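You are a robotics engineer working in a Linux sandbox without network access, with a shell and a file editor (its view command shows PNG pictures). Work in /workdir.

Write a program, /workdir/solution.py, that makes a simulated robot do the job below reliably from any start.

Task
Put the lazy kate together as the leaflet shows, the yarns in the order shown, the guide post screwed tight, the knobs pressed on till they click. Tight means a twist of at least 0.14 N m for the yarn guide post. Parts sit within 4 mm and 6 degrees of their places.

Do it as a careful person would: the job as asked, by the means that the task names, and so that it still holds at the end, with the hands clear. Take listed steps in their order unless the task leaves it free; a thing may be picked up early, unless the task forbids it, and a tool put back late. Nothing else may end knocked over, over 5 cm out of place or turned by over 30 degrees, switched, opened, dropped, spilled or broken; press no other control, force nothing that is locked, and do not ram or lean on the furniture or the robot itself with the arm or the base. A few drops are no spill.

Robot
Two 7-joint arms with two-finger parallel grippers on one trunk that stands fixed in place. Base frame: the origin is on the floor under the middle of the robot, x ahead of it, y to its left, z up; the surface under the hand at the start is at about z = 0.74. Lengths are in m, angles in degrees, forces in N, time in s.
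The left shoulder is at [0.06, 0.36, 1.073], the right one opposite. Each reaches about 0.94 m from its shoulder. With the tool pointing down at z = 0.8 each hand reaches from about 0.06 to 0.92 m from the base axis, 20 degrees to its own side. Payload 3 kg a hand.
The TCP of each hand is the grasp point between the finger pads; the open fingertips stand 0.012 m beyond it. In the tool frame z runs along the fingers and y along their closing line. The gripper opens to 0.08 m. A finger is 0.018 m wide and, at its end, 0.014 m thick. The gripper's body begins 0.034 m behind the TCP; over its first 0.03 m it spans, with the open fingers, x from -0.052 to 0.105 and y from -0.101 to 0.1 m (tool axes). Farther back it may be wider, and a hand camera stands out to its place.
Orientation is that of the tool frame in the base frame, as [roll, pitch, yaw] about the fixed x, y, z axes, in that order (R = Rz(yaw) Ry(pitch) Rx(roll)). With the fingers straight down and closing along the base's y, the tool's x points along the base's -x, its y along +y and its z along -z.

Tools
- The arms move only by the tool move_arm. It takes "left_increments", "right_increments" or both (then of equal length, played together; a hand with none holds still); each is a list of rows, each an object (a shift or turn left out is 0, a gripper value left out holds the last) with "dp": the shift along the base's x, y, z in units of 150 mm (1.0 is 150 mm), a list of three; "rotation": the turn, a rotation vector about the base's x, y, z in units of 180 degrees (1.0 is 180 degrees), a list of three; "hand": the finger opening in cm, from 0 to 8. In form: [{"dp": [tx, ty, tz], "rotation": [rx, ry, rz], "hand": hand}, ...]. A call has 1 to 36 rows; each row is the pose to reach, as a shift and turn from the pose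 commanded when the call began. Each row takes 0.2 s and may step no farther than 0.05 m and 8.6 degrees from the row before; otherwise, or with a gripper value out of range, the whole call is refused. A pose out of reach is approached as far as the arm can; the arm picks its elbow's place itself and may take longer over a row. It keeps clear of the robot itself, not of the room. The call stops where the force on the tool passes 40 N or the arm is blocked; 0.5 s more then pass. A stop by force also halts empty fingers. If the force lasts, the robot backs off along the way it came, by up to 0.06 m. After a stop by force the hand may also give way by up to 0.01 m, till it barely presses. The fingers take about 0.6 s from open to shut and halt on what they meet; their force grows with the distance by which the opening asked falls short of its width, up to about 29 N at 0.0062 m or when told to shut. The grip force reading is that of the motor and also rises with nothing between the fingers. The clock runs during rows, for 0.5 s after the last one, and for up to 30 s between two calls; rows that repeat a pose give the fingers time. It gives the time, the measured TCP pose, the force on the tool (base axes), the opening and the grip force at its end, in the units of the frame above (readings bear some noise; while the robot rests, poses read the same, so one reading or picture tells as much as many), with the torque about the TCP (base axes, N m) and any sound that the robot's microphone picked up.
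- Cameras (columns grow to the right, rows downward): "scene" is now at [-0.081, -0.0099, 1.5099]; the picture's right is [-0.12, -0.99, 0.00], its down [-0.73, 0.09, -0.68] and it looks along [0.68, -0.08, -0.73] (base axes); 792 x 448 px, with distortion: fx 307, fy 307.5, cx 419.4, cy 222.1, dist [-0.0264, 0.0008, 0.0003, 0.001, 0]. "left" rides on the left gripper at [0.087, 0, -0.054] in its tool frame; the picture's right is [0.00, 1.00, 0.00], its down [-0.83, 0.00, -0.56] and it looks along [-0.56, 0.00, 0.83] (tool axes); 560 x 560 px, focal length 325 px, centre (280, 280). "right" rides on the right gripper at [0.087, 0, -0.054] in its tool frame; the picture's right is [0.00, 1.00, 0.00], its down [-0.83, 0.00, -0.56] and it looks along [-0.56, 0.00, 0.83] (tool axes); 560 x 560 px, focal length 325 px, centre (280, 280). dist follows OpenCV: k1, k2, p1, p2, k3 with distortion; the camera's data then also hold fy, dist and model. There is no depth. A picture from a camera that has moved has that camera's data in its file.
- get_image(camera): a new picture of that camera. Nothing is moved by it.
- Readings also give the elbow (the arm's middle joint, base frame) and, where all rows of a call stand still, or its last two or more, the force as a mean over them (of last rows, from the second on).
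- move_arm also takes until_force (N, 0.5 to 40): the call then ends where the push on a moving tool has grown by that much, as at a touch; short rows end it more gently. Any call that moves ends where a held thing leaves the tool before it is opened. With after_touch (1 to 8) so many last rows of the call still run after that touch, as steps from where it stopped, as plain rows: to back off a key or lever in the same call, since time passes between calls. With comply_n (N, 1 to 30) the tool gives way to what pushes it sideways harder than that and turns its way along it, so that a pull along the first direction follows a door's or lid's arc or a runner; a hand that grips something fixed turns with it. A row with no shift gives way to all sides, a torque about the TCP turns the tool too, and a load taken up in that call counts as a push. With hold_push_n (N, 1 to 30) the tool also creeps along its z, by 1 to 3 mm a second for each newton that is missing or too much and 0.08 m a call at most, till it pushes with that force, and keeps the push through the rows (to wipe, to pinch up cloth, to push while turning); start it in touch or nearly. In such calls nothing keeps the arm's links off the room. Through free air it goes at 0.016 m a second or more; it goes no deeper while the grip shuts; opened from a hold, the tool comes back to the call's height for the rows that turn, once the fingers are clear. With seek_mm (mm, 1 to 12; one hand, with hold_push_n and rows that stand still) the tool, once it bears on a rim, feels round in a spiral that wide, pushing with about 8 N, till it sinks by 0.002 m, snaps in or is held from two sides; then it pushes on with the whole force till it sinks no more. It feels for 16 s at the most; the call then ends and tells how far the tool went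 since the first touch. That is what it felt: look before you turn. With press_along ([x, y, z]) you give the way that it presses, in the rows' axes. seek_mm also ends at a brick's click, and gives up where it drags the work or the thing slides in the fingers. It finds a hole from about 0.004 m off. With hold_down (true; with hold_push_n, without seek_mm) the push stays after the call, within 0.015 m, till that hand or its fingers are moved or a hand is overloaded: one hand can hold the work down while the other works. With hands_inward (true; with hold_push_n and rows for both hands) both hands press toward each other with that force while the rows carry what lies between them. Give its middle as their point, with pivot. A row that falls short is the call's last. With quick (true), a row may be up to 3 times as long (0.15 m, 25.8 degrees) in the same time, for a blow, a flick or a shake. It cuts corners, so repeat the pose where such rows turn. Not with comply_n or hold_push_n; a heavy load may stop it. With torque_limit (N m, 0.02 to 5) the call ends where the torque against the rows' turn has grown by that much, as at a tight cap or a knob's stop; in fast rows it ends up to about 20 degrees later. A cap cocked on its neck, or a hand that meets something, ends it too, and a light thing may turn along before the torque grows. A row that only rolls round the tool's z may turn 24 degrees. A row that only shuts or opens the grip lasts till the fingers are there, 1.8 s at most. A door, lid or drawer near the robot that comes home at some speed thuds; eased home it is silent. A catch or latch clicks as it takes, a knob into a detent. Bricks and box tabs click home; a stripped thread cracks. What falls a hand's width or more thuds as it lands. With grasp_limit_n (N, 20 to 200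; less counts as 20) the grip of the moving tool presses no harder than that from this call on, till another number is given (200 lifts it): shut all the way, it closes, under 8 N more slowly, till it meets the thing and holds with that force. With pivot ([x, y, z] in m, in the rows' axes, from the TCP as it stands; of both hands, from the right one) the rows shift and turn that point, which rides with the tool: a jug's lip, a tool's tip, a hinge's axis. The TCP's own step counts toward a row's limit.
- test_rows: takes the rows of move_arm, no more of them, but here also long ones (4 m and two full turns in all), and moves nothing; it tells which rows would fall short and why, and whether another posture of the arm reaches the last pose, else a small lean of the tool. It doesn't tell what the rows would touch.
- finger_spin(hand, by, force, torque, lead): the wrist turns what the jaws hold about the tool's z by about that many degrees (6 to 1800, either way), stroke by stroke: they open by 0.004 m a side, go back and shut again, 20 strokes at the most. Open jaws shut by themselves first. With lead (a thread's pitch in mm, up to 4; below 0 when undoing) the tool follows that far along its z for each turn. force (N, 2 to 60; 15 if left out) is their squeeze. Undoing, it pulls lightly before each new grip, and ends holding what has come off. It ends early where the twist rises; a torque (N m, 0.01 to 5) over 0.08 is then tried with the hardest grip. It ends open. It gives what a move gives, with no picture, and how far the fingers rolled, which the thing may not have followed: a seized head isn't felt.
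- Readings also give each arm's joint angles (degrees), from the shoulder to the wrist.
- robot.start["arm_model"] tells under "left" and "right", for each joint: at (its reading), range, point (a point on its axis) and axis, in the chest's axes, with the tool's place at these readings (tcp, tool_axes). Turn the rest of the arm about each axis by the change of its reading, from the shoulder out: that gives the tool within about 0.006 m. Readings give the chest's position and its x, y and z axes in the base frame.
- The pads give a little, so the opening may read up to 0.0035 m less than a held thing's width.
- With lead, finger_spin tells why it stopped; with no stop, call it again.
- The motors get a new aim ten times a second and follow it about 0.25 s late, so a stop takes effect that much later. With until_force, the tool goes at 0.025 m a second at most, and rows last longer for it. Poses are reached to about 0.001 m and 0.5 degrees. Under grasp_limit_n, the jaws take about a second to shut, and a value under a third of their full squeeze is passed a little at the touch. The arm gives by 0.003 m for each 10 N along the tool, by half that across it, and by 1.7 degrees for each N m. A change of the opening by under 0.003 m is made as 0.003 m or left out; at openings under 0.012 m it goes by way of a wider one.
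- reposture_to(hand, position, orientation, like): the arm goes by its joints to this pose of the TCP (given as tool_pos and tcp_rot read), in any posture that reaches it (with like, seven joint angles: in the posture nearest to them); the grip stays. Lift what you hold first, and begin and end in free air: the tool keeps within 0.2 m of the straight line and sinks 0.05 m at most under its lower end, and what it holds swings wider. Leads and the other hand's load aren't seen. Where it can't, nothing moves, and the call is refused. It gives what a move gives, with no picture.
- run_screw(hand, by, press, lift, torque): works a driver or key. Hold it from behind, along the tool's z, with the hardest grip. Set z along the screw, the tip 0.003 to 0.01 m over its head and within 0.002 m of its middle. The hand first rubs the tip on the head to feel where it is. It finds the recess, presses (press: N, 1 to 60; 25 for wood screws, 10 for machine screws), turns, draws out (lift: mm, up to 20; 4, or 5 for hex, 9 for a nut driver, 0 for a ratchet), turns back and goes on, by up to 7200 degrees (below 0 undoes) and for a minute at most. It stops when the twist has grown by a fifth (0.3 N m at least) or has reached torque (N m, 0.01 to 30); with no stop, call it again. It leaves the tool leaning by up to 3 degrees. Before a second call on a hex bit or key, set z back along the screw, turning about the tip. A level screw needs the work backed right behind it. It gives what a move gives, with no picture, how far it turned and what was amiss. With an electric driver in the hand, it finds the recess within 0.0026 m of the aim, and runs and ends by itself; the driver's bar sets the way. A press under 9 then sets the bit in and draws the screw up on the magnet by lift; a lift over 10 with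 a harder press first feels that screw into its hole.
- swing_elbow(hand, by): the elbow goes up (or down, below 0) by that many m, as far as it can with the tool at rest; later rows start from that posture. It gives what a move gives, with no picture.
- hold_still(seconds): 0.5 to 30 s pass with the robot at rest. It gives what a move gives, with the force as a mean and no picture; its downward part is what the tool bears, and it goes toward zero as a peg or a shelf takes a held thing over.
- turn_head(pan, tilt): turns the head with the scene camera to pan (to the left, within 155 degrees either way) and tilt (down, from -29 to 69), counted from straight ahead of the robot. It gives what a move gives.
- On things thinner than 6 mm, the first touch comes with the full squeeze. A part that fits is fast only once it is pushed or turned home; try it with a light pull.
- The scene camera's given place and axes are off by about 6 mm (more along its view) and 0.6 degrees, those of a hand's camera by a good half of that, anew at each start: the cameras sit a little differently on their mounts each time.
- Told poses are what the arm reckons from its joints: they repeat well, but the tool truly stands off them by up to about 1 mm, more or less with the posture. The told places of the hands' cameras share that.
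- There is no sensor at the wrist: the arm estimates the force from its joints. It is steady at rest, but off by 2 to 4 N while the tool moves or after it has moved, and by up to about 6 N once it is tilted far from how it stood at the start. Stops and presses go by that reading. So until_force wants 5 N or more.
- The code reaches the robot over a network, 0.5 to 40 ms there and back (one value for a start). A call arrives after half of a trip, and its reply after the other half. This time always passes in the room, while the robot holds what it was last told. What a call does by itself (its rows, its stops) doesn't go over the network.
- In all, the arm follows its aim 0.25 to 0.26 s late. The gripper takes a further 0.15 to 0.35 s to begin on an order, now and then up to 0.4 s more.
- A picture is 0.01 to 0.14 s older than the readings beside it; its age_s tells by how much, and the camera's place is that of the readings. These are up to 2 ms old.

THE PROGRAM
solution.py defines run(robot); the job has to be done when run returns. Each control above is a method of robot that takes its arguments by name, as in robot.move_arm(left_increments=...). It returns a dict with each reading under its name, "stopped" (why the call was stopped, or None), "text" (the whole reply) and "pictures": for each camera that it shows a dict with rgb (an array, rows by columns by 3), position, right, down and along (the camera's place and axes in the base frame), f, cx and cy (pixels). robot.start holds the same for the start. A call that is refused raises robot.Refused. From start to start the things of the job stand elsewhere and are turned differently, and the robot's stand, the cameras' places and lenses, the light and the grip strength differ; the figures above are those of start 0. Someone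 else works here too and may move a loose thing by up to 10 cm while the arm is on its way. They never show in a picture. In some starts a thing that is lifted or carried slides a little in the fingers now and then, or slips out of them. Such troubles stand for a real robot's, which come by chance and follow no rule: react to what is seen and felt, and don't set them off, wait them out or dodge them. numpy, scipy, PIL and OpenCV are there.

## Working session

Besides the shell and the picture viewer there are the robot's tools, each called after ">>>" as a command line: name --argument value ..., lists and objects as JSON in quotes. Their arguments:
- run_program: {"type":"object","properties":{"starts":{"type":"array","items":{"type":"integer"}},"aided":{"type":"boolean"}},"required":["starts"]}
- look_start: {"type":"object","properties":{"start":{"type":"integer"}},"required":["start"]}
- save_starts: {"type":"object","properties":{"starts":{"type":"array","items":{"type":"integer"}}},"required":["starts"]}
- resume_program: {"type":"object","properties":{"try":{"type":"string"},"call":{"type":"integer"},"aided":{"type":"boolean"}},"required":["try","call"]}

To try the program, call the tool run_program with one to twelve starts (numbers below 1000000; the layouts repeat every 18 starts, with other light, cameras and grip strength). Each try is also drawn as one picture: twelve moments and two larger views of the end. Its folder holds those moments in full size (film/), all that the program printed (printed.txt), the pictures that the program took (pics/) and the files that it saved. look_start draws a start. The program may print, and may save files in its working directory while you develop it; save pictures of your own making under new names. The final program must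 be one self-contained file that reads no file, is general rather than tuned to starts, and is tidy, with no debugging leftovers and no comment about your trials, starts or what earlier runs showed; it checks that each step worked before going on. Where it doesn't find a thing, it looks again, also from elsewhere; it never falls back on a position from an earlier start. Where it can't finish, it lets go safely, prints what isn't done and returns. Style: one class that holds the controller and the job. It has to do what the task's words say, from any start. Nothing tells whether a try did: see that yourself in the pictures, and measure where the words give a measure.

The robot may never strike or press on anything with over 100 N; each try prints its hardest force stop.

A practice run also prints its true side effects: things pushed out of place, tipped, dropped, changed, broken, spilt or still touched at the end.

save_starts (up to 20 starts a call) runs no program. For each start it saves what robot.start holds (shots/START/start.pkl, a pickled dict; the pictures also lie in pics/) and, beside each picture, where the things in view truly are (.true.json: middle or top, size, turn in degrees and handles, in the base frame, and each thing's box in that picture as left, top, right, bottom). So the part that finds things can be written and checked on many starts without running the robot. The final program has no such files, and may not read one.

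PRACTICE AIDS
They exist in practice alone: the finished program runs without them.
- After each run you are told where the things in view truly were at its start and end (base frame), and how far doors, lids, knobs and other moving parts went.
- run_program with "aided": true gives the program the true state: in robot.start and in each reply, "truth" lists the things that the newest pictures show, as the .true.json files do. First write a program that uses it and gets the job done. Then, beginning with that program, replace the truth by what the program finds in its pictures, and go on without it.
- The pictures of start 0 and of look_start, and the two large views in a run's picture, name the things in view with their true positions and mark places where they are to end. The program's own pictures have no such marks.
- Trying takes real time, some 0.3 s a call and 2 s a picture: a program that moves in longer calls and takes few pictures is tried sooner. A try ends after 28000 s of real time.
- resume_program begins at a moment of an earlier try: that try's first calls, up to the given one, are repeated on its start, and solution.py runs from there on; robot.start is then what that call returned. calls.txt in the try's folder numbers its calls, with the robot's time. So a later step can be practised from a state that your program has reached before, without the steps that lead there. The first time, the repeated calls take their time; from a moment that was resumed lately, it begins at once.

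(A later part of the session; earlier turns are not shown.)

```bash
cd /workdir; cat src/f_job.py
```

```text
# ---------------------------------------------------------------------------- the job
TRAVEL_STEP, CARRY_STEP, GENTLE_STEP, FEELING_STEP = 40 * MM, 25 * MM, 6 * MM, 2.5 * MM
GRIP_SLACK = 6 * MM         # how much less than a held part's width the opening may read
CALIBRATION_LOOKS = [(0, -20, 0.22), (-70, 0, 0.2), (-70, 25, 0.24), (0, 20, 0.2), (70, 25, 0.24),
                     (70, 0, 0.2)]
# Looks over the table, as (x, y) from the board's middle, yaw and tilt, for the left hand's half.
FIRST_LOOKS = [(0.06, 0.08, 0, 20), (0.06, 0.30, 0, 20)]
FURTHER_LOOKS = [(0.08, 0.30, -80, 15), (0.08, 0.12, 80, 15), (-0.18, 0.30, 0, 25),
                 (-0.18, 0.05, 0, 25), (0.22, 0.34, 0, 5)]


class KateAssembler:
    """Takes the robot through the leaflet's steps, and keeps track of where everything is.

    A step that goes wrong raises RuntimeError. It is then tried again from what is found.
    """

    def __init__(self, robot):
        self.robot = robot
        self.troubles = (RuntimeError, ValueError, robot.Refused)
        self.hands = [Record(name=name, side=side, shoulder=np.array([0.06, 0.36 * side, 1.073]),
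                             mount=np.zeros(6), white=None, held=None, parked=False)
                      for name, side in (("right", -1), ("left", 1))]
        self.base = self.board = self.leaflet = self.yarns = None
        self.loose = []         # the parts that lie about
        self.entered = None     # the seat into which a part has been put but not yet been seen
        self.done = []          # the seats whose part is fast and was seen to sit right
        self.doubts = []        # points where things were not as they had been seen
        self.stuck = []         # the points where a part couldn't be taken, once for each try
        self.illusions = []     # what looked like parts from afar, but not from close by
        self.allowance = 0.0    # how much worse than usual a part may look, once one isn't found
        self.misses = 0         # how often the part in the hand has failed to go in
        self.blocked = None     # the point that the part in the hand is being moved away from
        self.fastened = False   # whether the last part was felt to be tight or heard to click
        self.take_readings(robot.start)

    # ------------------------------------------------------------------------ the robot
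    def take_readings(self, reply):
        for hand in self.hands:
            if f"{hand.name}_tool_pos" in reply:
                angles = reply[f"{hand.name}_tcp_rot"]
                hand.tool = pose(reply[f"{hand.name}_tool_pos"],
                                 Rotation.from_euler("xyz", angles, degrees=True).as_matrix())
                hand.gap = reply[f"{hand.name}_finger_gap"]
                hand.force = np.array(reply[f"{hand.name}_ft_force"])
                hand.elbow = np.array(reply[f"{hand.name}_elbow"])
                hand.joints = reply[f"{hand.name}_joint angles"]

    def call(self, control, **arguments):
        reply = getattr(self.robot, control)(**arguments)
        self.take_readings(reply)
        if hand := self.holder():
            if hand.gap < hand.held.shape.width - GRIP_SLACK:
                self.lose_part(hand)
        if "snap" in reply["text"] or "click" in reply["text"]:
            self.fastened = True
        return reply

    def play(self, hand, rows, **options):
        return self.call("move_arm", **{f"{hand.name}_increments": rows}, **options)

    def move(self, hand, waypoints, step, gap=None, **options):
        """Move through some poses; tell why the move was stopped, if it was."""
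        hand.parked = False
        path = path_through(hand, waypoints, step)
        for first in range(0, len(path), 20):
            rows = rows_for(hand, path[first:first + 20])
            if gap is not None and abs(gap - hand.gap) > 3 * MM:
                rows[0]["hand"] = 100.0 * gap
            if stopped := self.play(hand, rows, **options)["stopped"]:
                return stopped
        return None

    def go(self, hand, waypoints, step, gap=None):
        """Move through free air."""
        stopped = self.move(hand, waypoints, step, gap)
        if stopped or np.linalg.norm(hand.tool.p - waypoints[-1].p) > 10 * MM:
            raise RuntimeError(f"the {hand.name} arm didn't get there: {stopped}")

    def lower(self, hand, waypoints, step, force):
        """Go down through some poses, and stop at what is touched twice at the same height."""
        touched_at = np.inf
        while self.move(hand, waypoints, step, until_force=force):
            height = hand.tool.p[2]
            if height < waypoints[-1].p[2] + 4 * MM or height > touched_at - MM:
                return
            touched_at = height
            waypoints = [w for w in waypoints if w.p[2] < height]
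            self.move(hand, [shifted(hand.tool, 3 * MM * UP)], GENTLE_STEP)

    def grip(self, hand, gap):
        self.play(hand, [{"hand": 100.0 * gap}])

    def reachable(self, hand, waypoints):
        path = path_through(hand, waypoints, 1.0)
        some = [path[i] for i in np.unique(np.linspace(0, len(path) - 1, 36).round().astype(int))]
        reply = self.robot.test_rows(**{f"{hand.name}_increments": rows_for(hand, some)})
        return not any("would fall short" in key for key in reply)

    def set_out(self, hand, plans, gap=None):
        """Go to the first pose of the best plan that the arm can carry out, and give that plan."""
        for other in self.hands:
            if other is not hand:
                self.park(other)
        return self.travel(hand, plans, gap)

    def travel(self, hand, plans, gap):
        """Move fast only at a safe height, and feel the way down from there."""
        start = lifted(hand.tool, max(gap or 0.0, hand.gap), hand.held)
        if start.p[2] > hand.tool.p[2] + 2 * MM:
            self.go(hand, [start], CARRY_STEP)
        self.ease_arm(hand)
        scene, widest = self.scene(), max(gap or 0.0, hand.gap)
        for plan in islice(plans, 60):
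            goal = plan.poses[0]
            waypoints = route(scene, hand, lifted(goal, widest, hand.held), widest)
            if waypoints and self.reachable(hand, waypoints + plan.poses):
                self.go(hand, waypoints, CARRY_STEP if hand.held else TRAVEL_STEP, gap)
                if waypoints[-1].p[2] > goal.p[2] + MM:
                    self.lower(hand, [goal], GENTLE_STEP, 9.0)
                if hand.tool.p[2] > goal.p[2] + 6 * MM:
                    self.look_again_at(hand.tool.p, f"something is in the {hand.name} hand's way")
                return plan
        raise RuntimeError(f"the {hand.name} hand finds no clear way")

    def ease_arm(self, hand):
        """Bring an arm back to its usual posture if its shoulder has wound up or its elbow sunk."""
        if max(abs(hand.joints[0]), abs(hand.joints[2])) > (150 if hand.held else 115):
            high_up = within_reach(hand, pose([*hand.tool.p[:2], 1.08], hand.tool.R))
            self.move(hand, [high_up], CARRY_STEP)
            self.call("reposture_to", hand=hand.name, position=[0.5, 0.36 * hand.side, 1.08],
                      orientation=[180.0, 0.0, 180.0], like=[0, -15, 0, 140, 0, 50, 0])
        elif elbow_lean(hand) > 35 and hand.tool.R[2, 2] < -0.8:
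            self.call("swing_elbow", hand=hand.name, by=0.3)

    def park(self, hand):
        if not hand.parked:
            places = [pose([0.40, 0.46 * hand.side, z], attitude(yaw, 0))
                      for z, yaw in product((1.05, 1.0), (0, -40 * hand.side))]
            self.travel(hand, (Record(poses=[place]) for place in places), None)
            hand.parked = True

    def look(self, hand):
        """A picture from a hand's camera, with the hand's own parts marked as hidden."""
        picture = self.call("get_image", camera=hand.name)["pictures"][hand.name]
        view = make_view(picture, hand.mount)
        view.tool = hand.tool
        if hand.white is not None:
            view.white = hand.white
        for corners in box_corners(hand_boxes(hand.gap)[:5]):
            mask_out(view, to_world(hand.tool, corners))
        return view

    def overview(self, hand, target, yaw, tilt, distance=0.40):
        self.set_out(hand, overview_plans(hand, target, yaw, tilt, distance),
                     None if hand.held else WIDE_OPEN)
        return self.look(hand)

    def close_look(self, hand, target, radius, earlier):
        self.set_out(hand, look_plans(self.scene(), hand, target, radius, earlier), WIDE_OPEN)
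        return self.look(hand)

    # ------------------------------------------------------------------------ what is where
    def holder(self):
        return next((hand for hand in self.hands if hand.held), None)

    def nearer_hand(self, point):
        """The hand at work, unless the point is far off for it and the other hand is nearer."""
        return min(self.hands, key=lambda hand: 0.1 * hand.parked
                   + max(np.linalg.norm((point - hand.shoulder)[:2]), 0.62))

    def filled(self):
        return self.done + ([self.entered] if self.entered and not self.holder() else [])

    def seated(self, base):
        return [placed(seat.shape, compose(base, pose(seat.middle))) for seat in self.filled()]

    def scene(self):
        return make_scene(self.base, self.board, self.leaflet, self.loose + self.seated(self.base))

    def missing(self, shape):
        known = self.loose + self.filled() + [hand.held for hand in self.hands if hand.held]
        return sum(thing.shape is shape for thing in known) < shape.count

    def forget(self, part):
        self.loose = [other for other in self.loose if other is not part]

    def look_again_at(self, point, trouble):
        """Break off a step, to go on after a new look around a point."""
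        self.doubts.append(point)
        raise RuntimeError(trouble)

    def lose_part(self, hand):
        """Let go of whatever the fingers have shut on instead of their part."""
        name, point = hand.held.shape.name, hand.tool.p
        self.let_go(hand, point[2])
        self.look_again_at(point, f"the {name} has slipped out of the fingers")

    def fit_base(self, hand, views, guess, give):
        """Fit the base to what the parts leave to be seen of it."""
        parts = self.loose + self.seated(guess)
        return fit_flat([hiding(view, parts + carried(hand, view)) for view in views],
                        base_edges, guess, give)

    def find_base(self, hand):
        """Look for the base from above, first where it was last seen."""
        guess = self.base or pose([0.62, -0.05, TABLE_Z + BOARD_HEIGHT + BASE_HEIGHT])
        for aside, yaw in ((0.0, 0), (0.15, 0), (-0.15, 0), (0.0, -50 * hand.side)):
            middle = shifted(guess, np.array([0.0, aside, 0.0]))
            view = self.overview(hand, middle.p, yaw, 15)
            base = find_flat(view, base_edges, middle, (0.18, 0.22), range(-36, 37, 3))
            base = self.fit_base(hand, [view], base, 3 * MM)
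            if base.score > 0.45:
                self.base = base
                return
        raise RuntimeError("the base isn't found")

    def calibrate(self, hand):
        """Find how a hand's camera truly sits, from looks at the bushes from several sides."""
        middle = to_world(self.base, BUSHES[1])
        ahead, views, pixels = heading(middle - hand.shoulder), [], []
        for yaw, tilt, distance in CALIBRATION_LOOKS:
            view = self.overview(hand, middle, ahead + yaw, tilt, distance)
            base = find_flat(view, base_edges, self.base, (25 * MM, 25 * MM), range(-3, 4))
            bushes = [fit_bush([view], bush) for bush in to_world(base, BUSHES)]
            if min(bush.score for bush in bushes) > 0.35:
                views.append(view)
                pixels.append(project(view, [bush.p for bush in bushes]))
        if len(views) >= len(CALIBRATION_LOOKS) - 1:
            mount, base, error = calibrate(views, pixels, self.base)
            if error < 0.8:
                hand.mount, self.base = mount, base
                return
        self.find_base(hand)
        raise RuntimeError(f"the {hand.name} camera's pictures of the base don't agree")

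    def find_board(self, hand):
        guess = pose(self.base.p - BASE_HEIGHT * UP)
        for yaw in (0, 40, -40):
            view = self.overview(hand, guess.p + [0.08, 0.0, 0.0], yaw, 20, 0.45)
            board = find_flat(view, board_edges, guess, (0.14, 0.14), range(-6, 7))
            if board.score > 0.45:
                self.board = pose([*board.p[:2], guess.p[2]], board.R)
                return view
        raise RuntimeError("the board isn't found")

    def balance_white(self, hand, view):
        """Take the colour of the grey board as this camera's white."""
        points = to_world(self.board, level_grid((0, 0), BOARD_HALF, 0.0, 5 * MM)).reshape(-1, 3)
        bare = floor_under(self.scene().slabs, points) < self.board.p[2] + MM
        hand.white = np.median(tone_at(view, points[bare & in_sight(view, points)]), axis=0)
        view.white = hand.white

    def read_leaflet(self, hand):
        middle = to_world(self.board, [0.27, 0.0, 0.0]) * [1, 1, 0]
        middle[2] = TABLE_Z + LEAFLET_HALF[0] * np.sin(np.radians(LEAFLET_SLOPE)) + 4 * MM
        guess = pose(middle, self.board.R @ turn("y", -LEAFLET_SLOPE))
        for aside in (0.0, -0.12, 0.12):
            view = self.overview(hand, middle + [0.0, aside, 0.0], 0, -20)
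            leaflet = find_flat(view, leaflet_edges, guess, (0.1, 0.2), range(-12, 13, 2))
            if leaflet.score > 0.42 and (yarns := read_yarns(view, leaflet)) is not None:
                self.leaflet, self.yarns = leaflet, yarns
                return
        raise RuntimeError("the leaflet can't be read")

    def add_parts(self, hand, target, yaw, tilt, distance=0.40):
        """Look at a stretch of the table: forget the parts that are gone, and add missing ones."""
        view = self.overview(hand, target, yaw, tilt, distance)
        if hand.white is None:
            self.balance_white(hand, view)
        view = hiding(view, carried(hand, view))
        self.loose = [part for part in self.loose if not is_gone(view, self.scene(), part)]
        view = hiding(view, self.scene().parts)
        middle = np.r_[target[:2], TABLE_Z]
        for shape in filter(self.missing, (BOBBIN, KNOB, PAD, SPINDLE, POST)):
            for part in spot_parts(view, self.scene(), shape, middle, (0.7 * distance,) * 2,
                                   self.allowance):
                if not any(other.shape is shape and np.linalg.norm(other.p - part.p) < 20 * MM
                           and part.score < other.score + 0.1 for other in self.illusions):
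                    self.loose.append(part)

    def sweep_table(self, hand, looks):
        for x, y, yaw, tilt in looks:
            if any(self.missing(seat.shape) for seat in SEATS):
                self.add_parts(hand, to_world(self.board, [x, y * hand.side, 0.0]),
< truncated lines 288-366 >
...art.p - goal) - 0.3 * part.R[2, 2]
                   - (part.yarn == seat.index) + self.tries_at(part))

    def tries_at(self, part):
        return sum(np.linalg.norm(part.p - point) < 20 * MM for point in self.stuck)

    def fetch(self, seat):
        """Pick up the part for a seat; make room round it if there is no grasp, or two failed."""
        self.blocked = None
        part = self.choose(seat)
        part = self.inspect(self.nearer_hand(part.p), part)
        if seat.shape is BOBBIN and part.yarn != seat.index:
            return
        if self.tries_at(part) < 2 and (hand := self.best_hand(part, seat)):
            self.pick_up(hand, part, seat)
        else:
            self.make_room(part, seat)

    def make_room(self, part, seat):
        """Pick up a part that is in another's way, or else push that one clear."""
        self.stuck = [point for point in self.stuck if np.linalg.norm(part.p - point) > 20 * MM]
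        self.blocked = part.p
        blockers, others = self.neighbours(part)
        ways = list(open_ways(self.scene(), self.hands, part))
        pushers = [hand for hand in self.hands if any(push_plans(self.scene(), hand, part, ways))]
        for other in blockers if pushers else blockers + others:
            other = self.inspect(self.nearer_hand(other.p), other)
            if hand := self.best_hand(other, seat):
                return self.pick_up(hand, other, seat)
        if pushers:
            hand = min(pushers, key=lambda hand: stretch(hand, pose(part.p, DOWN)))
            return self.push(hand, part, ways)
        self.stuck.append(part.p)
        self.look_again_at(part.p, f"the {seat.name} can't be got at")

    def neighbours(self, part):
        """The loose parts near a part: those without which it could be gripped, and the others."""
        blockers, others = [], []
        for other in sorted(self.loose, key=lambda other: np.linalg.norm(other.p - part.p))[1:]:
            if other.shape is not SPINDLE and np.linalg.norm(other.p - part.p) < 0.17:
                freed = can_be_gripped(without(self.scene(), other), self.hands, part)
                (blockers if freed else others).append(other)
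        return blockers, others

    def push(self, hand, part, ways):
        """Push a part out of a tight place."""
        _, start, end = self.set_out(hand, push_plans(self.scene(), hand, part, ways), 0.0).poses
        self.lower(hand, [start], GENTLE_STEP, 9.0)
        if hand.tool.p[2] < start.p[2] + 3 * MM:
            self.move(hand, [end], GENTLE_STEP, until_force=9.0)
            self.move(hand, [shifted(hand.tool, 4 * MM * unit(start.p - end.p))], GENTLE_STEP)
        self.forget(part)
        self.look_again_at(part.p + (hand.tool.p - start.p) / 2,
                           f"the {part.shape.name} had to be pushed clear")

    def pick_up(self, hand, part, seat):
        shape = part.shape
        plan = self.set_out(hand, self.plans_for(hand, part, seat), opening_for(shape))
        slack = (np.eye(3), [3 * MM, 3 * MM, 0.4 * MM, 0.5, 0.5, 0.5])
        seen = fit_part(shape, part, [self.look(hand)], slack, reaches=(8.0, 5.0, 3.0, 2.0, 1.5),
                        floor=floor_for(shape, part, self.scene()))
        shift = (seen.p - part.p) * [1, 1, 0]
        if seen.score < 0.4 * part.score or np.linalg.norm(shift) > 3.5 * MM:
            self.look_again_at(part.p, f"the {shape.name} isn't where it was")
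        over, grasp = (shifted(tool, shift) for tool in plan.poses)
        if plan.gap < opening_for(shape):
            self.grip(hand, plan.gap)
        self.lower(hand, [shifted(over, -2 * MM * UP), grasp], GENTLE_STEP, 9.0)
        if np.linalg.norm(hand.tool.p - grasp.p) < 2.5 * MM:
            self.grip(hand, 0.0)
            if -GRIP_SLACK < hand.gap - shape.width < 3 * MM:
                self.forget(part)
                hand.held, self.fastened, self.misses = plan.held, False, 0
                hand.held.p = to_local(hand.tool, part.p + shift) * [1, 0, 1]
                self.go(hand, [shifted(grasp, (BUSH_DEPTH + 20 * MM) * UP)], GENTLE_STEP)
                if shape is POST:
                    self.measure_held(hand, [self.look(hand)])
                return
            self.grip(hand, plan.gap)
        self.stuck.append(part.p)
        self.go(hand, [over], GENTLE_STEP)
        self.look_again_at(part.p, f"the fingers didn't get round the {shape.name}")

    def measure_held(self, hand, views):
        """Find how the part lies in the fingers."""
        held = fit_held(hand.held, views)
        if held.score > 0.15:
            hand.held = held

    # ------------------------------------------------------------------------ placing parts
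    def let_go(self, hand, top):
        """Open the fingers, and lift them clear of some height."""
        shape, hand.held = hand.held.shape, None
        self.grip(hand, opening_for(shape))
        self.go(hand, [clear_above(hand.tool, top)], 2 * GENTLE_STEP)

    def set_down(self, hand, plans):
        plan = self.set_out(hand, plans(self.scene(), hand, hand.held))
        self.measure_held(hand, [self.look(hand)])
        touching = holding(hand.held, plan.spot, plan.yaw, plan.lean)
        self.lower(hand, [shifted(touching, 20 * MM * UP), shifted(touching, -MM * UP)],
                   FEELING_STEP, 6.0)
        if hand.tool.p[2] > touching.p[2] + 18 * MM:
            self.go(hand, [plan.poses[0]], GENTLE_STEP)
            self.look_again_at(plan.spot, f"something is under the {hand.held.shape.name}")
        self.loose.append(placed(plan.after.shape, plan.after, plan.after.yarn, score=0.0))
        self.let_go(hand, surface(plan.after)[:, 2].max())

    def deliver(self, hand, seat):
        """Put the held part into its seat if it lies right for that, and else set it down."""
        self.entered = None
        if (self.blocked is None and self.misses < 3
                and any(insert_plans(self.scene(), hand, hand.held, seat))):
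            self.insert(hand, seat)
        else:
            self.set_down(hand, self.set_down_plans(seat))

    def aim(self, hand, seat):
        """Measure the held part and its seat; give the plan, the seat's mouth and its axis."""
        plan = self.set_out(hand, insert_plans(self.scene(), hand, hand.held, seat))
        views = [self.look(hand)]
        self.go(hand, [plan.poses[1]], CARRY_STEP)
        views.append(self.look(hand))
        self.measure_held(hand, views)
        self.follow_base(hand, views)
        views = [hiding(view, carried(hand, view)) for view in views]
        mouth = axis = to_world(self.base, seat.mouth)
        if seat.shape is SPINDLE:
            mouth = axis = fit_bush(views, mouth).p
        elif seat.shape is not POST:
            mouth, score = fit_tip(views, self.base, seat)
            if score < 0.3:
                self.find_base(hand)
                raise RuntimeError(f"the spindle for the {seat.name} doesn't show")
        return plan, mouth, axis

    def insert(self, hand, seat):
        plan, mouth, axis = self.aim(hand, seat)
        if not fit_to_insert(hand.held):
            return
        at_mouth, on_axis = (holding(hand.held, point, plan.yaw) for point in (mouth, axis))
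        way = [shifted(at_mouth, -min(plan.depth + 2 * MM, 12 * MM) * UP)]
        if plan.depth > 12 * MM:
            way += [shifted(on_axis, -min(plan.depth, most) * UP) for most in (30 * MM, np.inf)]
        self.entered = seat
        self.go(hand, [shifted(at_mouth, 20 * MM * UP)], 2 * GENTLE_STEP)
        self.lower(hand, [shifted(at_mouth, 4 * MM * UP)] + way, FEELING_STEP, 7.0)
        if -3 * MM < at_mouth.p[2] - hand.tool.p[2] < seat.entry:
            self.play(hand, [{}] * 3, hold_push_n=8, seek_mm=3 + 2 * self.misses,
                      press_along=[0, 0, -1])
        if at_mouth.p[2] - hand.tool.p[2] < seat.entry:
            self.misses += 1
            self.go(hand, [shifted(hand.tool, 30 * MM * UP)], GENTLE_STEP)
            raise RuntimeError(f"the {seat.name} didn't go in")
        if seat.shape is KNOB:
            self.press(hand, 22.0)
        self.let_go(hand, max(mouth[2], to_world(self.base, seat.middle)[2] + seat.shape.length / 2)
                    + (25 * MM if seat.shape is POST else 0.0))

    def press(self, hand, most):
        """Push down, a little harder each time, until a knob clicks; then ease off."""
        pushes = 0
        while not self.fastened and hand.force[2] < most and pushes < 8:
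            self.play(hand, [{"dp": [0.0, 0.0, -1.5 * MM / 0.15]}] * 2)
            pushes += 1
        self.play(hand, [{"dp": [0.0, 0.0, max(hand.force[2], 0.0) * 0.3 * MM / 0.15]}])

    def from_above(self, hand, point, gap):
        """Take the hand, pointing straight down, to just above a point; give the pose there."""
        tools = [pose(point, attitude(easy_yaw(hand, point) + yaw, 0))
                 for yaw in (0, 30, -30, 60, -60)]
        plans = (Record(poses=[shifted(tool, 45 * MM * UP), tool]) for tool in tools)
        return self.set_out(hand, plans, gap).poses[1]

    def tighten(self, hand, post):
        """Screw the post down till it takes a twist well above what is asked."""
        head = post.p + UP * (POST.grip[0] - POST.length / 2)
        self.lower(hand, [self.from_above(hand, head, opening_for(POST))], GENTLE_STEP, 9.0)
        for _ in range(4):
            reply = self.call("finger_spin", hand=hand.name, by=1200, lead=1, torque=0.25, force=20)
            if "torque asked for" in str(reply["stopped"]):
                self.fastened = True
                break
        self.grip(hand, opening_for(POST))
        self.go(hand, [shifted(hand.tool, 55 * MM * UP)], 2 * GENTLE_STEP)

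    def press_home(self, hand, knob):
        """Press a knob on with the shut fingertips."""
        touching = self.from_above(hand, knob.p + UP * (KNOB.length / 2 + FINGERTIP), 0.0)
        self.lower(hand, [shifted(touching, 8 * MM * UP), shifted(touching, -3 * MM * UP)],
                   FEELING_STEP, 7.0)
        self.press(hand, 32.0)
        self.go(hand, [shifted(touching, 30 * MM * UP)], 2 * GENTLE_STEP)

    def examine(self, hand, seat):
        """The part in a seat as the pictures show it, or None."""
        middle, views = to_world(self.base, seat.middle), []
        for _ in range(2):
            views.append(self.close_look(hand, middle, max(seat.shape.radius, 15 * MM), views))
        self.follow_base(hand, views)
        home = compose(self.base, pose(seat.middle))
        slack = (np.eye(3), [2 * MM, 2 * MM, 3 * MM, 2.0, 2.0, 0.01])
        fits = [fit_part(seat.shape, shifted(home, rise * UP), views, slack, floor=self.base.p[2])
                for rise in (0.0, 3 * MM, 6 * MM)]
        part = max(fits, key=lambda fit: fit.score)
        if seat.shape is BOBBIN:
            part.yarn = yarn_of(part, views, self.yarns)
        return part if part.score > 0.22 and part.colour > 0.3 else None

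    def secure(self, seat):
        """Look at the part in a seat; make it fast if it isn't, and else note it as done."""
        place = to_world(self.base, seat.middle)
        hand = self.nearer_hand(place)
        part = self.examine(hand, seat)
        if part is None:
            self.entered = None
            self.look_again_at(place, f"the {seat.name} isn't in its place")
        off = to_local(self.base, part.p) - seat.middle
        if seat.shape is POST and not (self.fastened and off[2] < 2 * MM):
            self.tighten(hand, pose([*to_world(self.base, STUD)[:2], part.p[2]]))
        elif seat.shape is KNOB and not (self.fastened and off[2] < 2 * MM):
            self.press_home(hand, part)
        elif off[2] > 2.5 * MM:
            raise RuntimeError(f"the {seat.name} doesn't sit right down")
        elif part.yarn not in (None, seat.index):
            raise RuntimeError(f"the {seat.name} shows another yarn than the leaflet does")
        else:
            self.done.append(seat)
            self.entered = None

    # ------------------------------------------------------------------------ the steps
    def persist(self, action, finished):
        """Repeat an action until something is finished, and carry on after setbacks."""
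        setbacks = 0
        for _ in range(40):
            if finished():
                return
            try:
                action()
            except self.troubles as trouble:
                print(f"Setback: {trouble}")
                setbacks += 1
                if setbacks > 11:
                    break
        raise RuntimeError("too many setbacks")

    def get_ready(self):
        """Find the base, set up both cameras, and read the leaflet."""
        right, left = self.hands
        if not self.base:
            self.find_base(right)
        elif not right.mount.any():
            self.calibrate(right)
        elif not self.board:
            self.balance_white(right, self.find_board(right))
        elif not self.leaflet:
            self.read_leaflet(right)
            self.sweep_table(right, FIRST_LOOKS)
        else:
            self.calibrate(left)
            self.sweep_table(left, FIRST_LOOKS)
            self.search([FURTHER_LOOKS])

    def advance(self, seat):
        """Do the next thing that a seat needs."""
        if self.doubts:
            self.search()
        elif hand := self.holder():
            self.deliver(hand, seat)
        elif self.entered:
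            self.secure(seat)
        else:
            self.fetch(seat)

    def put_away(self, hand):
        """Set down what a hand still holds: on a free spot, or else right where it is."""
        self.blocked, self.entered = self.base.p, None
        try:
            self.set_down(hand, self.set_down_plans(None))
        except self.troubles:
            if hand.held:
                below = pose([*hand.tool.p[:2], TABLE_Z], hand.tool.R)
                self.lower(hand, [below], FEELING_STEP, 6.0)
                self.let_go(hand, hand.tool.p[2])

    def withdraw(self):
        """Leave both hands empty and clear of the work."""
        if hand := self.holder():
            self.put_away(hand)
        for hand in self.hands:
            self.park(hand)

    def assemble(self):
        try:
            self.persist(self.get_ready, lambda: self.hands[1].mount.any())
            for seat in SEATS:
                self.persist(lambda: self.advance(seat), lambda: any(s is seat for s in self.done))
                print(f"The {seat.name} is in its place.")
        except RuntimeError as trouble:
            print(f"Giving up: {trouble}")
        try:
            self.persist(self.withdraw, lambda: all(hand.parked for hand in self.hands))
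        except RuntimeError:
            print("The hands could not be drawn back.")
        left_over = [seat.name for seat in SEATS[len(self.done):]]
        print("Not done: " + ", ".join(left_over) if left_over else "The lazy kate is assembled.")


def run(robot):
    KateAssembler(robot).assemble()
```

```bash
cd /workdir; sed -n 284,370p src/f_job.py
```

```text
    def sweep_table(self, hand, looks):
        for x, y, yaw, tilt in looks:
            if any(self.missing(seat.shape) for seat in SEATS):
                self.add_parts(hand, to_world(self.board, [x, y * hand.side, 0.0]),
                               yaw * hand.side, tilt)

    def search(self, rounds=(FIRST_LOOKS, FURTHER_LOOKS)):
        """Look for missing parts where they were last, and then all over the table."""
        while self.doubts:
            target = np.r_[self.doubts.pop()[:2], self.board.p[2]]
            hand = self.nearer_hand(target)
            for yaw in (0, 70, -70):
                if yaw == 0 or any(self.missing(seat.shape) for seat in SEATS):
                    self.add_parts(hand, target, heading(target - hand.shoulder) + yaw, 18, 0.32)
        for looks in rounds:
            for hand in sorted(self.hands, key=lambda hand: hand.parked):
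                self.sweep_table(hand, looks)

    def inspect(self, hand, part):
        """Measure a loose part from close by; give it anew."""
        shape = part.shape
        radius = 30 * MM if shape is SPINDLE and part.R[2, 2] < 0.9 else shape.radius
        views = [self.close_look(hand, part.p, radius, [])]
        while len(views) < 4:
            views.append(self.close_look(hand, part.p, radius, views))
            best, lead = refit_part(part, views, self.scene())
            if lead > 0.08 or best.score < 0.2:
                break
        self.forget(part)
        if best.score < 0.3 or best.colour < 0.35:
            self.illusions.append(part)
            self.look_again_at(part.p, f"the {shape.name} isn't where it was seen")
        if shape is not SPINDLE and best.R[2, 2] > np.cos(np.radians(6 if shape is KNOB else 4)):
            best.R = np.eye(3)
        if shape is BOBBIN:
            best.yarn = yarn_of(best, views, self.yarns)
        self.loose.append(best)
        return best

    def follow_base(self, hand, views):
        """Refit the base to some pictures; look for it anew if it has been moved."""
        base = self.fit_base(hand, views, self.base, 1.5 * MM)
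        if base.count < 40:
            return
        if base.score < 0.38 or np.linalg.norm(base.p - self.base.p) > 4 * MM:
            self.find_base(hand)
            raise RuntimeError("the base wasn't where it had been")
        self.base = base

    # ------------------------------------------------------------------------ taking parts
    def plans_for(self, hand, part, seat):
        """Grasps for a part: straight for its seat if that can be, else by way of a set-down."""
        scene = self.scene()
        if self.blocked is not None:
            yield from indirect_plans(scene, hand, part, self.set_down_plans(seat))
        elif any(any(direct_plans(scene, other, part, seat)) for other in self.hands):
            yield from direct_plans(scene, hand, part, seat)
        else:
            yield from indirect_plans(scene, hand, part, self.set_down_plans(seat))

    def set_down_plans(self, seat):
        if self.blocked is not None:
            return lambda scene, hand, held: aside_plans(scene, hand, held, self.blocked)
        return lambda scene, hand, held: staging_plans(scene, self.hands, hand, held, seat)

    def best_hand(self, part, seat):
        offers = [(plan.cost, hand) for hand in self.hands
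                  for plan in islice(self.plans_for(hand, part, seat), 1)]
        return min(offers, key=lambda offer: offer[0])[1] if offers else None

    def choose(self, seat):
        """The part for a seat: of those that fit, the one that stands straightest and nearest."""
        def fitting():
            return [part for part in self.loose if part.shape is seat.shape
                    and (seat.shape is not BOBBIN or part.yarn in (seat.index, None))]

        if not fitting():
            self.search()
        if not fitting():
            self.allowance, self.illusions = min(self.allowance + 0.08, 0.16), self.illusions[-1:]
            raise RuntimeError(f"no {seat.name} is found")
        goal = to_world(self.base, seat.middle)
        return min(fitting(), key=lambda part: np.linalg.norm(part.p - goal) - 0.3 * part.R[2, 2]
                   - (part.yarn == seat.index) + self.tries_at(part))

    def tries_at(self, part):
        return sum(np.linalg.norm(part.p - point) < 20 * MM for point in self.stuck)
```

```bash
cd /workdir; cat src/e_plan.py
```

```text
# ---------------------------------------------------------------------------- reach and room
DOWN = np.diag([-1.0, 1.0, -1.0])
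LENS = np.array([0.087, 0.0, -0.054])
SIGHT = unit(np.array([-0.56, 0.0, 0.83]))
FULL_STRETCH = 0.715
WIDE_OPEN = 80 * MM
FINGERTIP = 12 * MM
SAFE_Z = TABLE_Z + BOARD_HEIGHT + BOBBIN.length + 8 * MM    # clear of parts wherever they stand


def attitude(yaw, tilt, roll=0.0):
    """The tool's axes; with all angles 0 it points down, and a tilt above 0 raises its camera."""
    return turn("z", yaw) @ turn("y", tilt) @ turn("x", roll) @ DOWN


def easy_yaw(hand, point):
    """The tool's yaw at a point for which the last joint is in the middle of its range."""
    return heading(point - hand.shoulder) - 45.0 * hand.side


def angles_of(hand, tool):
    """Yaw, tilt and roll of the tool, with the yaw counted the way the wrist can turn."""
    axes, easy = tool.R @ DOWN, easy_yaw(hand, tool.p)
    return np.array([easy + (heading(axes[:, 0]) - easy + 180.0) % 360.0 - 180.0,
                     -np.degrees(np.arcsin(axes[2, 0])), heading(axes[2, :0:-1])])


def to_wrist(hand, tool):
    """The line from the shoulder to the wrist."""
    z = tool.R[:, 2]
    flange = tool.p - 0.207 * z - hand.shoulder
    return flange - 0.088 * unit(flange - (flange @ z) * z)


def stretch(hand, tool):
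    return np.linalg.norm(to_wrist(hand, tool))


def elbow_lean(hand):
    """How far the elbow has swung away from its highest place."""
    line = to_wrist(hand, hand.tool)
    return angle_between(np.cross(line, hand.elbow - hand.shoulder), np.cross(line, UP))


def strain(hand, tool):
    """How awkward a pose is for the arm; infinite beyond its range."""
    twist = abs(angles_of(hand, tool)[0] - easy_yaw(hand, tool.p))
    reach = stretch(hand, tool)
    if twist > 157.0 or reach > FULL_STRETCH:
        return np.inf
    line = tool.p - 0.207 * tool.R[:, 2] - hand.shoulder
    side = unit(np.cross(UP, line))
    if tool.R[:, 2] @ unit(np.cross(line, side)) > 0.3 * abs(tool.R[:, 2] @ side) - 0.22:
        return np.inf       # the wrist would have to bend over backward
    backward = tool.R[:, 2] @ unit((hand.shoulder - tool.p) * [1, 1, 0])
    return (twist / 140.0) ** 4 + max(reach - 0.66, 0.0) / 0.035 + 5.0 * max(backward - 0.4, 0.0)


def effort(hand, tool):
    """How far a pose is from where the hand is now."""
    swing = np.abs(angles_of(hand, tool) - angles_of(hand, hand.tool)).sum()
    return np.linalg.norm(tool.p - hand.tool.p) + swing / 300.0


def within_reach(hand, tool):
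    """A pose, drawn toward the shoulder if it is too far for the arm."""
    excess = max(stretch(hand, tool) - FULL_STRETCH, 0.0)
    return shifted(tool, 1.05 * excess * unit((hand.shoulder - tool.p) * [1, 1, 0]))


def sweep(hand, start, goal, step=10 * MM):
    """Closely spaced tool poses that lead from start to goal."""
    a, b = angles_of(hand, start), angles_of(hand, goal)
    count = int(max(np.linalg.norm(goal.p - start.p) / step, np.abs(b - a).sum() / 3.9)) + 1
    return [within_reach(hand, pose(start.p + (goal.p - start.p) * t, attitude(*(a + (b - a) * t))))
            for t in np.arange(1, count + 1) / count]


def path_through(hand, waypoints, step):
    """The poses for the rows of a move, with a pause at each waypoint so that no corner is cut."""
    path = [hand.tool]
    for goal in waypoints:
        poses = sweep(hand, path[-1], goal, min(step, 10 * MM))
        for this, following in zip(poses, poses[1:]):
            if (np.linalg.norm(following.p - path[-1].p) > step
                    or np.linalg.norm(turn_between(path[-1], following)) > 8.0):
                path.append(this)
        path += [poses[-1]] * 2
    return path[1:]


def rows_for(hand, path):
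    """The rows for some poses; their turns grow on smoothly beyond half a circle."""
    rows, last = [], np.zeros(3)
    for tool in path:
        short = turn_between(hand.tool, tool) / 180.0
        last = min((short, short - 2.0 * unit(short)), key=lambda way: np.linalg.norm(way - last))
        rows.append({"dp": ((tool.p - hand.tool.p) / 0.15).tolist(), "rotation": last.tolist()})
    return rows


def stacked(groups):
    return np.vstack([np.zeros((0, 3))] + [points.reshape(-1, 3) for points in groups])


def make_scene(base, board, leaflet, parts):
    """What a hand must keep clear of: level tops with their rims, and points on all else."""
    slabs, holes, points = [], [], [surface(part) for part in parts]
    if base:
        slabs.append((base, BASE_HALF))
        holes.append(to_world(base, np.vstack([BUSHES, STUD])))
    if board:
        slabs += [(board, BOARD_HALF), (compose(board, pose(RACK_SLOTS[1])), RACK_HALF)]
        holes.append(to_world(board, RACK_SLOTS))
    if leaflet:
        points.append(to_world(leaflet, level_grid((0, 0), LEAFLET_HALF + 5 * MM, 0, 10 * MM)))
    rims = [to_world(frame, rectangle(half, 4 * MM)[0]) for frame, half in slabs]
    return Record(base=base, board=board, leaflet=leaflet, parts=parts, slabs=slabs,
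                  rims=stacked(rims), holes=stacked(holes), points=stacked(points))


def without(scene, part, *others):
    """The scene without one part, and with some others."""
    parts = [p for p in scene.parts if p is not part] + list(others)
    return make_scene(scene.base, scene.board, scene.leaflet, parts)


def things_above(scene, height):
    """Points on all things, but only on those rims that are higher than some height."""
    return np.vstack([scene.points, scene.rims[scene.rims[:, 2] > height]])


def room(scene, tool, gap, held=None):
    """The space left between the hand, with what it holds, and the things; -1 if it is too low."""
    boxes = hand_boxes(gap)
    low, high = boxes[:, 0].T, boxes[:, 1].T
    margins = np.array([1, 1, 1, 1, 2.5, 3, 3, 3, 3, 5, 10]) * MM

    def space(points):
        x, y, z = local = tool.R.T @ (points - tool.p).T
        local = local[:, None, (np.abs(x) < 0.15) & (np.abs(y) < 0.15) & (z < 55 * MM)]
        outside = np.maximum(low[..., None] - local, local - high[..., None]).max(axis=0)
        return (outside - margins[:, None]).min(initial=40 * MM)

    corners = to_world(tool, box_corners(boxes))
    heights = corners[..., 2] - floor_under(scene.slabs, corners) - margins[:, None]
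    if heights.min() < 0 or space(scene.rims) < 0:
        return -1.0
    if held is None:
        return space(scene.points)
    part, shape = compose(tool, held), held.shape
    if part.p[2] - drop_of(shape, part.R[:, 2]) < floor_under(scene.slabs, part.p) + 5 * MM:
        return -1.0
    local = to_local(part, np.vstack([scene.points, scene.rims]))
    outside = np.maximum(np.hypot(local[:, 0], local[:, 1]) - shape.radius,
                         np.abs(local[:, 2]) - shape.length / 2)
    return min(space(scene.points), outside.min())


def crowding(space):
    """The cost of having so little space; infinite if there is none."""
    return np.inf if space < 0 else 2.0 * np.exp(-space / (4 * MM))


def underside(tool, gap, held=None):
    """The height of the lowest point of the hand and of what it holds."""
    height = to_world(tool, box_corners(hand_boxes(gap)))[..., 2].min()
    if held is None:
        return height
    part = compose(tool, held)
    return min(height, part.p[2] - drop_of(held.shape, part.R[:, 2]))


def lifted(tool, gap, held):
    """A pose raised as far as needed to be clear of parts that have been moved unseen."""
    return shifted(tool, max(SAFE_Z - underside(tool, gap, held), 0.0) * UP)


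def route(scene, hand, goal, gap):
    """Waypoints of the lowest clear and safe way to a pose, or None."""
    def clear(tool):
        at_end = min(np.linalg.norm((tool.p - end.p)[:2]) for end in (hand.tool, goal)) < 30 * MM
        return (underside(tool, gap, hand.held) > SAFE_Z - 6 * MM
                and room(scene, tool, gap, hand.held) >= (near_end if at_end else midway))

    least = min(room(scene, tool, gap, hand.held) for tool in (hand.tool, goal))
    near_end, midway = min(0.7 * least, least, 8 * MM), (24 if hand.held else 12) * MM * (least > 0)
    for height in [None] + list(np.arange(max(hand.tool.p[2], goal.p[2]), 1.16, 0.02)):
        over = [within_reach(hand, pose([*tool.p[:2], height], tool.R))
                for tool in (hand.tool, goal) if height]
        legs = list(zip([hand.tool] + over, over + [goal]))
        if all(clear(tool) for a, b in legs for tool in sweep(hand, a, b)):
            return [b for a, b in legs
                    if b is goal or abs(b.p - a.p).max() > MM or not np.allclose(a.R, b.R)]
    return None


def by_cost(plans):
    return sorted((plan for plan in plans if np.isfinite(plan.cost)), key=lambda plan: plan.cost)


def best_first(plans, further_cost, batch=25):
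    """Yield the usable ones of some ranked plans, roughly from the cheapest on.

    further_cost completes a plan. That is slow, so it is done batch by batch.
    """
    def usable():
        for plan in plans:
            plan.cost += further_cost(plan)
            if np.isfinite(plan.cost):
                yield plan

    source = usable()
    while chosen := by_cost(islice(source, batch)):
        yield from chosen


# ---------------------------------------------------------------------------- plans
# A plan is a record with a cost and the tool poses to go through.
def aimed(target, yaw, tilt, distance):
    """The tool pose whose camera looks at a point from so far away."""
    axes = attitude(yaw, tilt)
    return pose(target - axes @ (distance * SIGHT + LENS), axes)


def overview_plans(hand, target, yaw, tilt, distance):
    """A look from higher up than anything on the board, and looks from near there."""
    for more_yaw, farther in product((0, 15, -15), (0.0, 0.06)):
        tool = aimed(target, yaw + more_yaw, tilt, distance + farther)
        sight = tool.R @ SIGHT
        tool = shifted(tool, sight * max(TABLE_Z + 0.17 - tool.p[2], 0.0) / sight[2])
        yield Record(poses=[within_reach(hand, tool)])


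def look_plans(scene, hand, target, radius, earlier):
    """Poses that give a clear, close look at a thing from another side than the earlier views."""
    def further_cost(plan):
        tool = plan.poses[0]
        line = to_world(tool, LENS) - target
        offsets = things_above(scene, target[2] + 8 * MM) - target
        along = offsets @ unit(line)
        aside = np.linalg.norm(offsets - np.outer(along, unit(line)), axis=1)
        blocking = (along > 0) & (along < np.linalg.norm(line)) & (aside < radius)
        blocking &= np.hypot(offsets[:, 0], offsets[:, 1]) > radius + 5 * MM
        space = min(room(scene, shifted(tool, -drop * UP), WIDE_OPEN) for drop in (0.0, 12 * MM))
        return crowding(space - 8 * MM) + min(blocking.sum() / 6, 3.0)

    plans = []
    for yaw, tilt, far in product(range(-135, 136, 15), (-20, -8, 4, 16, 30), (1, 1.3, 1.7, 2.2)):
        tool = aimed(target, easy_yaw(hand, target) + yaw, tilt, far * (0.13 + 1.5 * radius))
        apart = min([angle_between(tool.R @ SIGHT, view.camera.R[:, 2]) for view in earlier] + [45])
        cost = 1.5 * (far - 1) + (45 - apart) / 10 + abs(tilt - 4) / 40
        plans.append(Record(cost=cost + strain(hand, tool) + effort(hand, tool), poses=[tool]))
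    return best_first(by_cost(plans), further_cost)


def slant_of(held):
    """The tool's tilt at which a held part is upright."""
    return np.degrees(np.arctan2(held.R[0, 2], -held.R[2, 2]))


def holding(held, place, yaw, lean=0.0):
    """The tool pose that has a held part standing on a point, leaning so far from upright."""
    hanging = DOWN @ held.R[:, 2]
    axis = turn("z", heading(hanging)) @ turn("y", lean) @ UP
    axes = turn("z", yaw) @ turn_onto(hanging, axis) @ DOWN
    return pose(place + UP * drop_of(held.shape, axis) - axes @ held.p, axes)


def fit_to_insert(held):
    return abs(slant_of(held)) < held.shape.slant and abs(held.R[1, 2]) < 0.2


def opening_for(shape):
    return shape.width + 14 * MM


def clear_above(tool, top):
    """A pose raised so that the fingertips are well above some height."""
    return shifted(tool, UP * max(top + FINGERTIP + 15 * MM - tool.p[2], 20 * MM))


def insert_plans(scene, hand, held, seat):
    """Ways to see a seat from both sides of the held part, and then to lower the part into it."""
    shape, mouth = held.shape, to_world(scene.base, seat.mouth)

    def further_cost(plan):
        over = holding(held, mouth, plan.yaw)
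        for plan.depth in np.arange(seat.travel, seat.entry, -2 * MM):
            home = shifted(over, -plan.depth * UP)
            space = room(scene, home, opening_for(shape))
            if space > 0 or not (shape is PAD or shape is SPINDLE):
                break
        aside = over.R[:, 1] * (shape.radius + 20 * MM)
        for rise in np.arange(20 * MM, 0.14 if space > 0 else 0.0, 15 * MM):
            looks = [within_reach(hand, shifted(over, rise * UP + s * aside)) for s in (1, -1)]
            if min(room(scene, p, shape.width, held) for p in sweep(hand, *looks)) > 8 * MM:
                plan.poses = looks + [over, home]
                cost = 0.0 if shape is PAD else crowding(space) + 100.0 * (seat.travel - plan.depth)
                return cost + strain(hand, home) + 10.0 * rise
        return np.inf

    plans = []
    in_line = heading(scene.base.R[:, 1]) - heading(holding(held, mouth, 0.0).R @ held.R[:, 0])
    in_line += THREAD_OVERRUN if shape is POST else 0.0
    for turned in range(0, 360, 15) if fit_to_insert(held) else ():
        tool = holding(held, mouth, in_line + turned)
        eyelet_askew = abs(np.sin(np.radians(turned))) if shape is POST else 0.0
        plans.append(Record(cost=strain(hand, tool) + effort(hand, tool) + 8.0 * eyelet_askew,
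                            yaw=in_line + turned))
    return best_first(by_cost(plans), further_cost, 8)


def free_spots(scene, shape):
    """Level places where a part could be stood for a moment."""
    spots = []
    for frame, half in scene.slabs:
        reach = np.maximum(half - 20 * MM, 0.0)
        lines = [np.linspace(-r, r, 1 + int(np.ceil(r / (17 * MM)))) for r in reach]
        grid = to_world(frame, [(x, y, 0.0) for x, y in product(*lines)])
        things = things_above(scene, frame.p[2] + 10 * MM)
        for spot in grid[floor_under(scene.slabs, grid) < frame.p[2] + MM]:
            if (np.linalg.norm((things - spot)[:, :2], axis=1).min() > shape.radius + 22 * MM
                    and np.linalg.norm(scene.holes - spot, axis=1).min() > shape.radius + 12 * MM):
                spots.append(spot)
    return spots


def rest_plans(scene, hand, held, spots, goal):
    """Ways to set a part down, on its foot or else on its side, on the way to a goal."""
    shape = held.shape
    leans = {POST.name: (0, 90), SPINDLE.name: (90,), PAD.name: (0,), BOBBIN.name: (0, 90),
             KNOB.name: (0, 8, 16, 85, 92, 180)}[shape.name]

    def further_cost(plan):
        tool = shifted(plan.tool, plan.spot)
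        plan.poses = [shifted(tool, 25 * MM * UP), tool]
        cost = strain(hand, tool)
        return cost + crowding(room(scene, tool, opening_for(shape))) if cost < np.inf else cost

    plans = []
    for lean, yaw in product(leans, range(0, 360, 15)):
        tool = holding(held, 2.5 * MM * UP, yaw, lean)
        lowest = underside(tool, 0.0)
        axis = at_rest(tool.R @ held.R[:, 2])
        rest = pose(UP * drop_of(shape, axis), turn_onto(UP, axis))
        for spot in spots:
            if spot[2] + lowest > TABLE_Z and tool.R[2, 2] < -0.2:
                way = np.linalg.norm(spot - hand.tool.p) + 2.0 * np.linalg.norm(spot - goal)
                plans.append(Record(cost=lean / 16 + 3.0 * way, spot=spot, yaw=yaw, lean=lean,
                                    tool=tool, after=placed(shape, shifted(rest, spot), held.yarn)))
    return best_first(by_cost(plans), further_cost, 100)


def grasp_plans(scene, hand, part, slants, as_ball=False):
    """Ways to take a part with the fingers at these angles to its axis, or to the vertical."""
    shape = part.shape
    top, lying = surface(part)[:, 2].max(), abs(part.R[2, 2]) < 0.5
    thin = lying and shape is SPINDLE

    def cost_with(plan, gap):
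        for shallower in MM * np.arange(12 if thin else 9 if lying else 7):
            tool = shifted(plan.tool, -shallower * plan.tool.R[:, 2])
            space = room(scene, tool, gap)
            if space > 0:
                plan.poses, plan.gap = [clear_above(tool, top), tool], gap
                plan.held = placed(shape, relative(tool, plan.frame), part.yarn)
                if min(room(scene, p, gap) for p in sweep(hand, tool, plan.poses[0])) > 0:
                    return shallower / (4 * MM) + crowding(space)
            elif -1 < space < -6 * MM:
                break
        return np.inf

    def further_cost(plan):
        cost = cost_with(plan, opening_for(shape))
        return cost if cost < np.inf else 3.0 + cost_with(plan, shape.width + 8 * MM)

    plans = []
    ends = (0, 180) if shape.reversible and lying else (0,)
    lower = np.array([0, 15, 45, 65, -15, -25] if thin else [0]) * MM
    for end, slant, spin in product(ends, slants, range(0, 360, 15)):
        frame = pose(part.p, part.R @ turn("x", end))
        axis = UP if as_ball else frame.R[:, 2]
        axes = turn_onto(UP, axis) @ attitude(heading(axis) + spin, slant)
        tilt = angle_between(axes[:, 2], -UP)
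        along = shape.grip[1] + (shape.grip[0] - shape.grip[1]) * np.cos(np.radians(slant))
        for down in lower if tilt < 50 and abs(axes[2, 1]) < 0.3 else ():
            tool = pose(part.p + axis * (along - down - shape.length / 2), axes)
            cost = (angle_between(axes[:, 2], -frame.R[:, 2]) / 15 + (tilt / 35) ** 2
                    + 4.0 * abs(axes[2, 1]) + 30.0 * abs(down))
            plans.append(Record(cost=cost + strain(hand, tool) + effort(hand, tool), tool=tool,
                                frame=frame))
    return best_first(by_cost(plans), further_cost)


def followed_by(grasps, next_plans):
    """Those grasps after which there is a way to go on."""
    onward = {}

    def further_cost(plan):
        grip = (*np.round(plan.held.R[:, 2], 2), *np.round(plan.held.p / (10 * MM)))
        if grip not in onward:
            onward[grip] = min([p.cost for p in islice(next_plans(plan.held), 1)] + [np.inf])
        return onward[grip]

    return best_first(grasps, further_cost)


def direct_plans(scene, hand, part, seat):
    """Grasps from which this hand can put a part straight into its seat."""
    slants = [s for s in (0, 10, -10, 18, -18, 24, -24, 30, -30, 46, -46, 62, 66, 75, 82)
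              if abs(s) < part.shape.slant - 3]
    others = without(scene, part)
    return followed_by(grasp_plans(scene, hand, part, slants),
                       lambda held: insert_plans(others, hand, held, seat))


def staging_plans(scene, hands, hand, held, seat):
    """Ways to set a part down so that it is better placed for being taken again."""
    def onward(plan, taker):
        later = without(scene, None, plan.after)
        if plan.lean < held.shape.slant + 30:
            return direct_plans(later, taker, plan.after, seat)
        return grasp_plans(later, taker, plan.after, (plan.lean - 28, plan.lean - 25))

    verdicts = {}
    goal = to_world(scene.base, seat.middle)
    for plan in rest_plans(scene, hand, held, free_spots(scene, held.shape), goal):
        key = (*plan.spot, *np.round(plan.after.R[:, 2], 1))
        if key not in verdicts:
            verdicts[key] = any(any(onward(plan, taker)) for taker in hands)
        if verdicts[key]:
            yield plan


def aside_plans(scene, hand, held, blocked):
    """Ways to set a part down on the board, well away from a point where it was in the way."""
    spots = [spot for spot in free_spots(scene, held.shape)
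             if spot[2] < scene.board.p[2] + MM and np.linalg.norm(spot - blocked) > 0.17]
    return rest_plans(scene, hand, held, spots, hand.tool.p)


def indirect_plans(scene, hand, part, set_down_plans):
    """Grasps from which this hand can set a part down again."""
    slants = [0, 10, -10, 20, -20, 30, -30, -44, 62, 65, 72, 90, -90, 152, 156, -134]
    grasps = grasp_plans(scene, hand, part, slants)
    if part.shape is KNOB and part.R[2, 2] < 0.97:
        grasps = chain(grasps, grasp_plans(scene, hand, part, range(-28, 29, 4), as_ball=True))
    others = without(scene, part)
    return followed_by(grasps, lambda held: set_down_plans(others, hand, held))


def can_be_gripped(scene, hands, part):
    return any(any(grasp_plans(scene, hand, part, (0, 20, -20, 62, 90))) for hand in hands)


def open_ways(scene, hands, part):
    """Straight shifts that take a part to where it can be gripped, with no step up on the way."""
    skin = surface(part)
    floor = floor_under(scene.slabs, skin).min()

    def share_in_walls(points):
        return np.mean(floor_under(scene.slabs, points) > floor + 2 * MM)

    rolls = abs(part.R[2, 2]) < 0.5 and part.shape.length > 2 * part.shape.radius
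    for direction in np.array(leaning(90, 15)) @ scene.base.R.T:
        if rolls and abs(direction @ part.R[:, 2]) < 0.85:
            continue
        for shift in np.outer(np.arange(10, 220, 10) * MM, direction):
            if share_in_walls(skin + shift) > share_in_walls(skin) + 0.04:
                break
            there = placed(part.shape, shifted(part, shift))
            if can_be_gripped(without(scene, part, there), hands, there):
                yield shift + 20 * MM * direction
                break


def push_plans(scene, hand, part, ways):
    """Strokes of the shut fingertips that push a part along one of these ways."""
    others, skin = without(scene, part), surface(part)
    floor = floor_under(scene.slabs, skin).min()

    def further_cost(plan):
        behind = -np.min((skin - part.p) @ unit(plan.way))
        tool = shifted(plan.tool, (floor + 3 * MM - underside(plan.tool, 0.0)) * UP)
        for back in behind + np.arange(12, 40, 3) * MM:
            start = shifted(tool, -back * unit(plan.way))
            if room(scene, start, 0.0) > 2 * MM:
                plan.poses = [clear_above(start, skin[:, 2].max()), start, shifted(start, plan.way)]
                cost = crowding(room(others, plan.poses[2], 0.0))
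                cost += sum(strain(hand, p) for p in plan.poses[1:])
                stroke = sweep(hand, *plan.poses[1:]) if cost < np.inf else ()
                return cost if all(room(others, p, 0.0) > 0.5 * MM for p in stroke) else np.inf
        return np.inf

    plans = []
    thick = part.shape.radius > KNOB.radius     # the fingers' sloping backs would wedge it down
    for way, aside, yaw, tilt, roll in product(ways, (0, 4, -4, 8, -8, 12, -12),
                                               range(0, 360, 180 if thick else 90),
                                               (0, 10, -10, 25, -25), (0, 15, -15)):
        tool = pose(part.p + aside * MM * unit(np.cross(UP, way)),
                    attitude(heading(way) + yaw, tilt, roll))
        if tool.R[:, 2] @ unit(way) > (0.1 if thick else -0.01):
            cost = abs(aside) / 3 + abs(tilt) / 20 + abs(roll) / 10
            plans.append(Record(cost=cost + np.linalg.norm(way) / (30 * MM), way=way, tool=tool))
    return best_first(by_cost(plans), further_cost)
```

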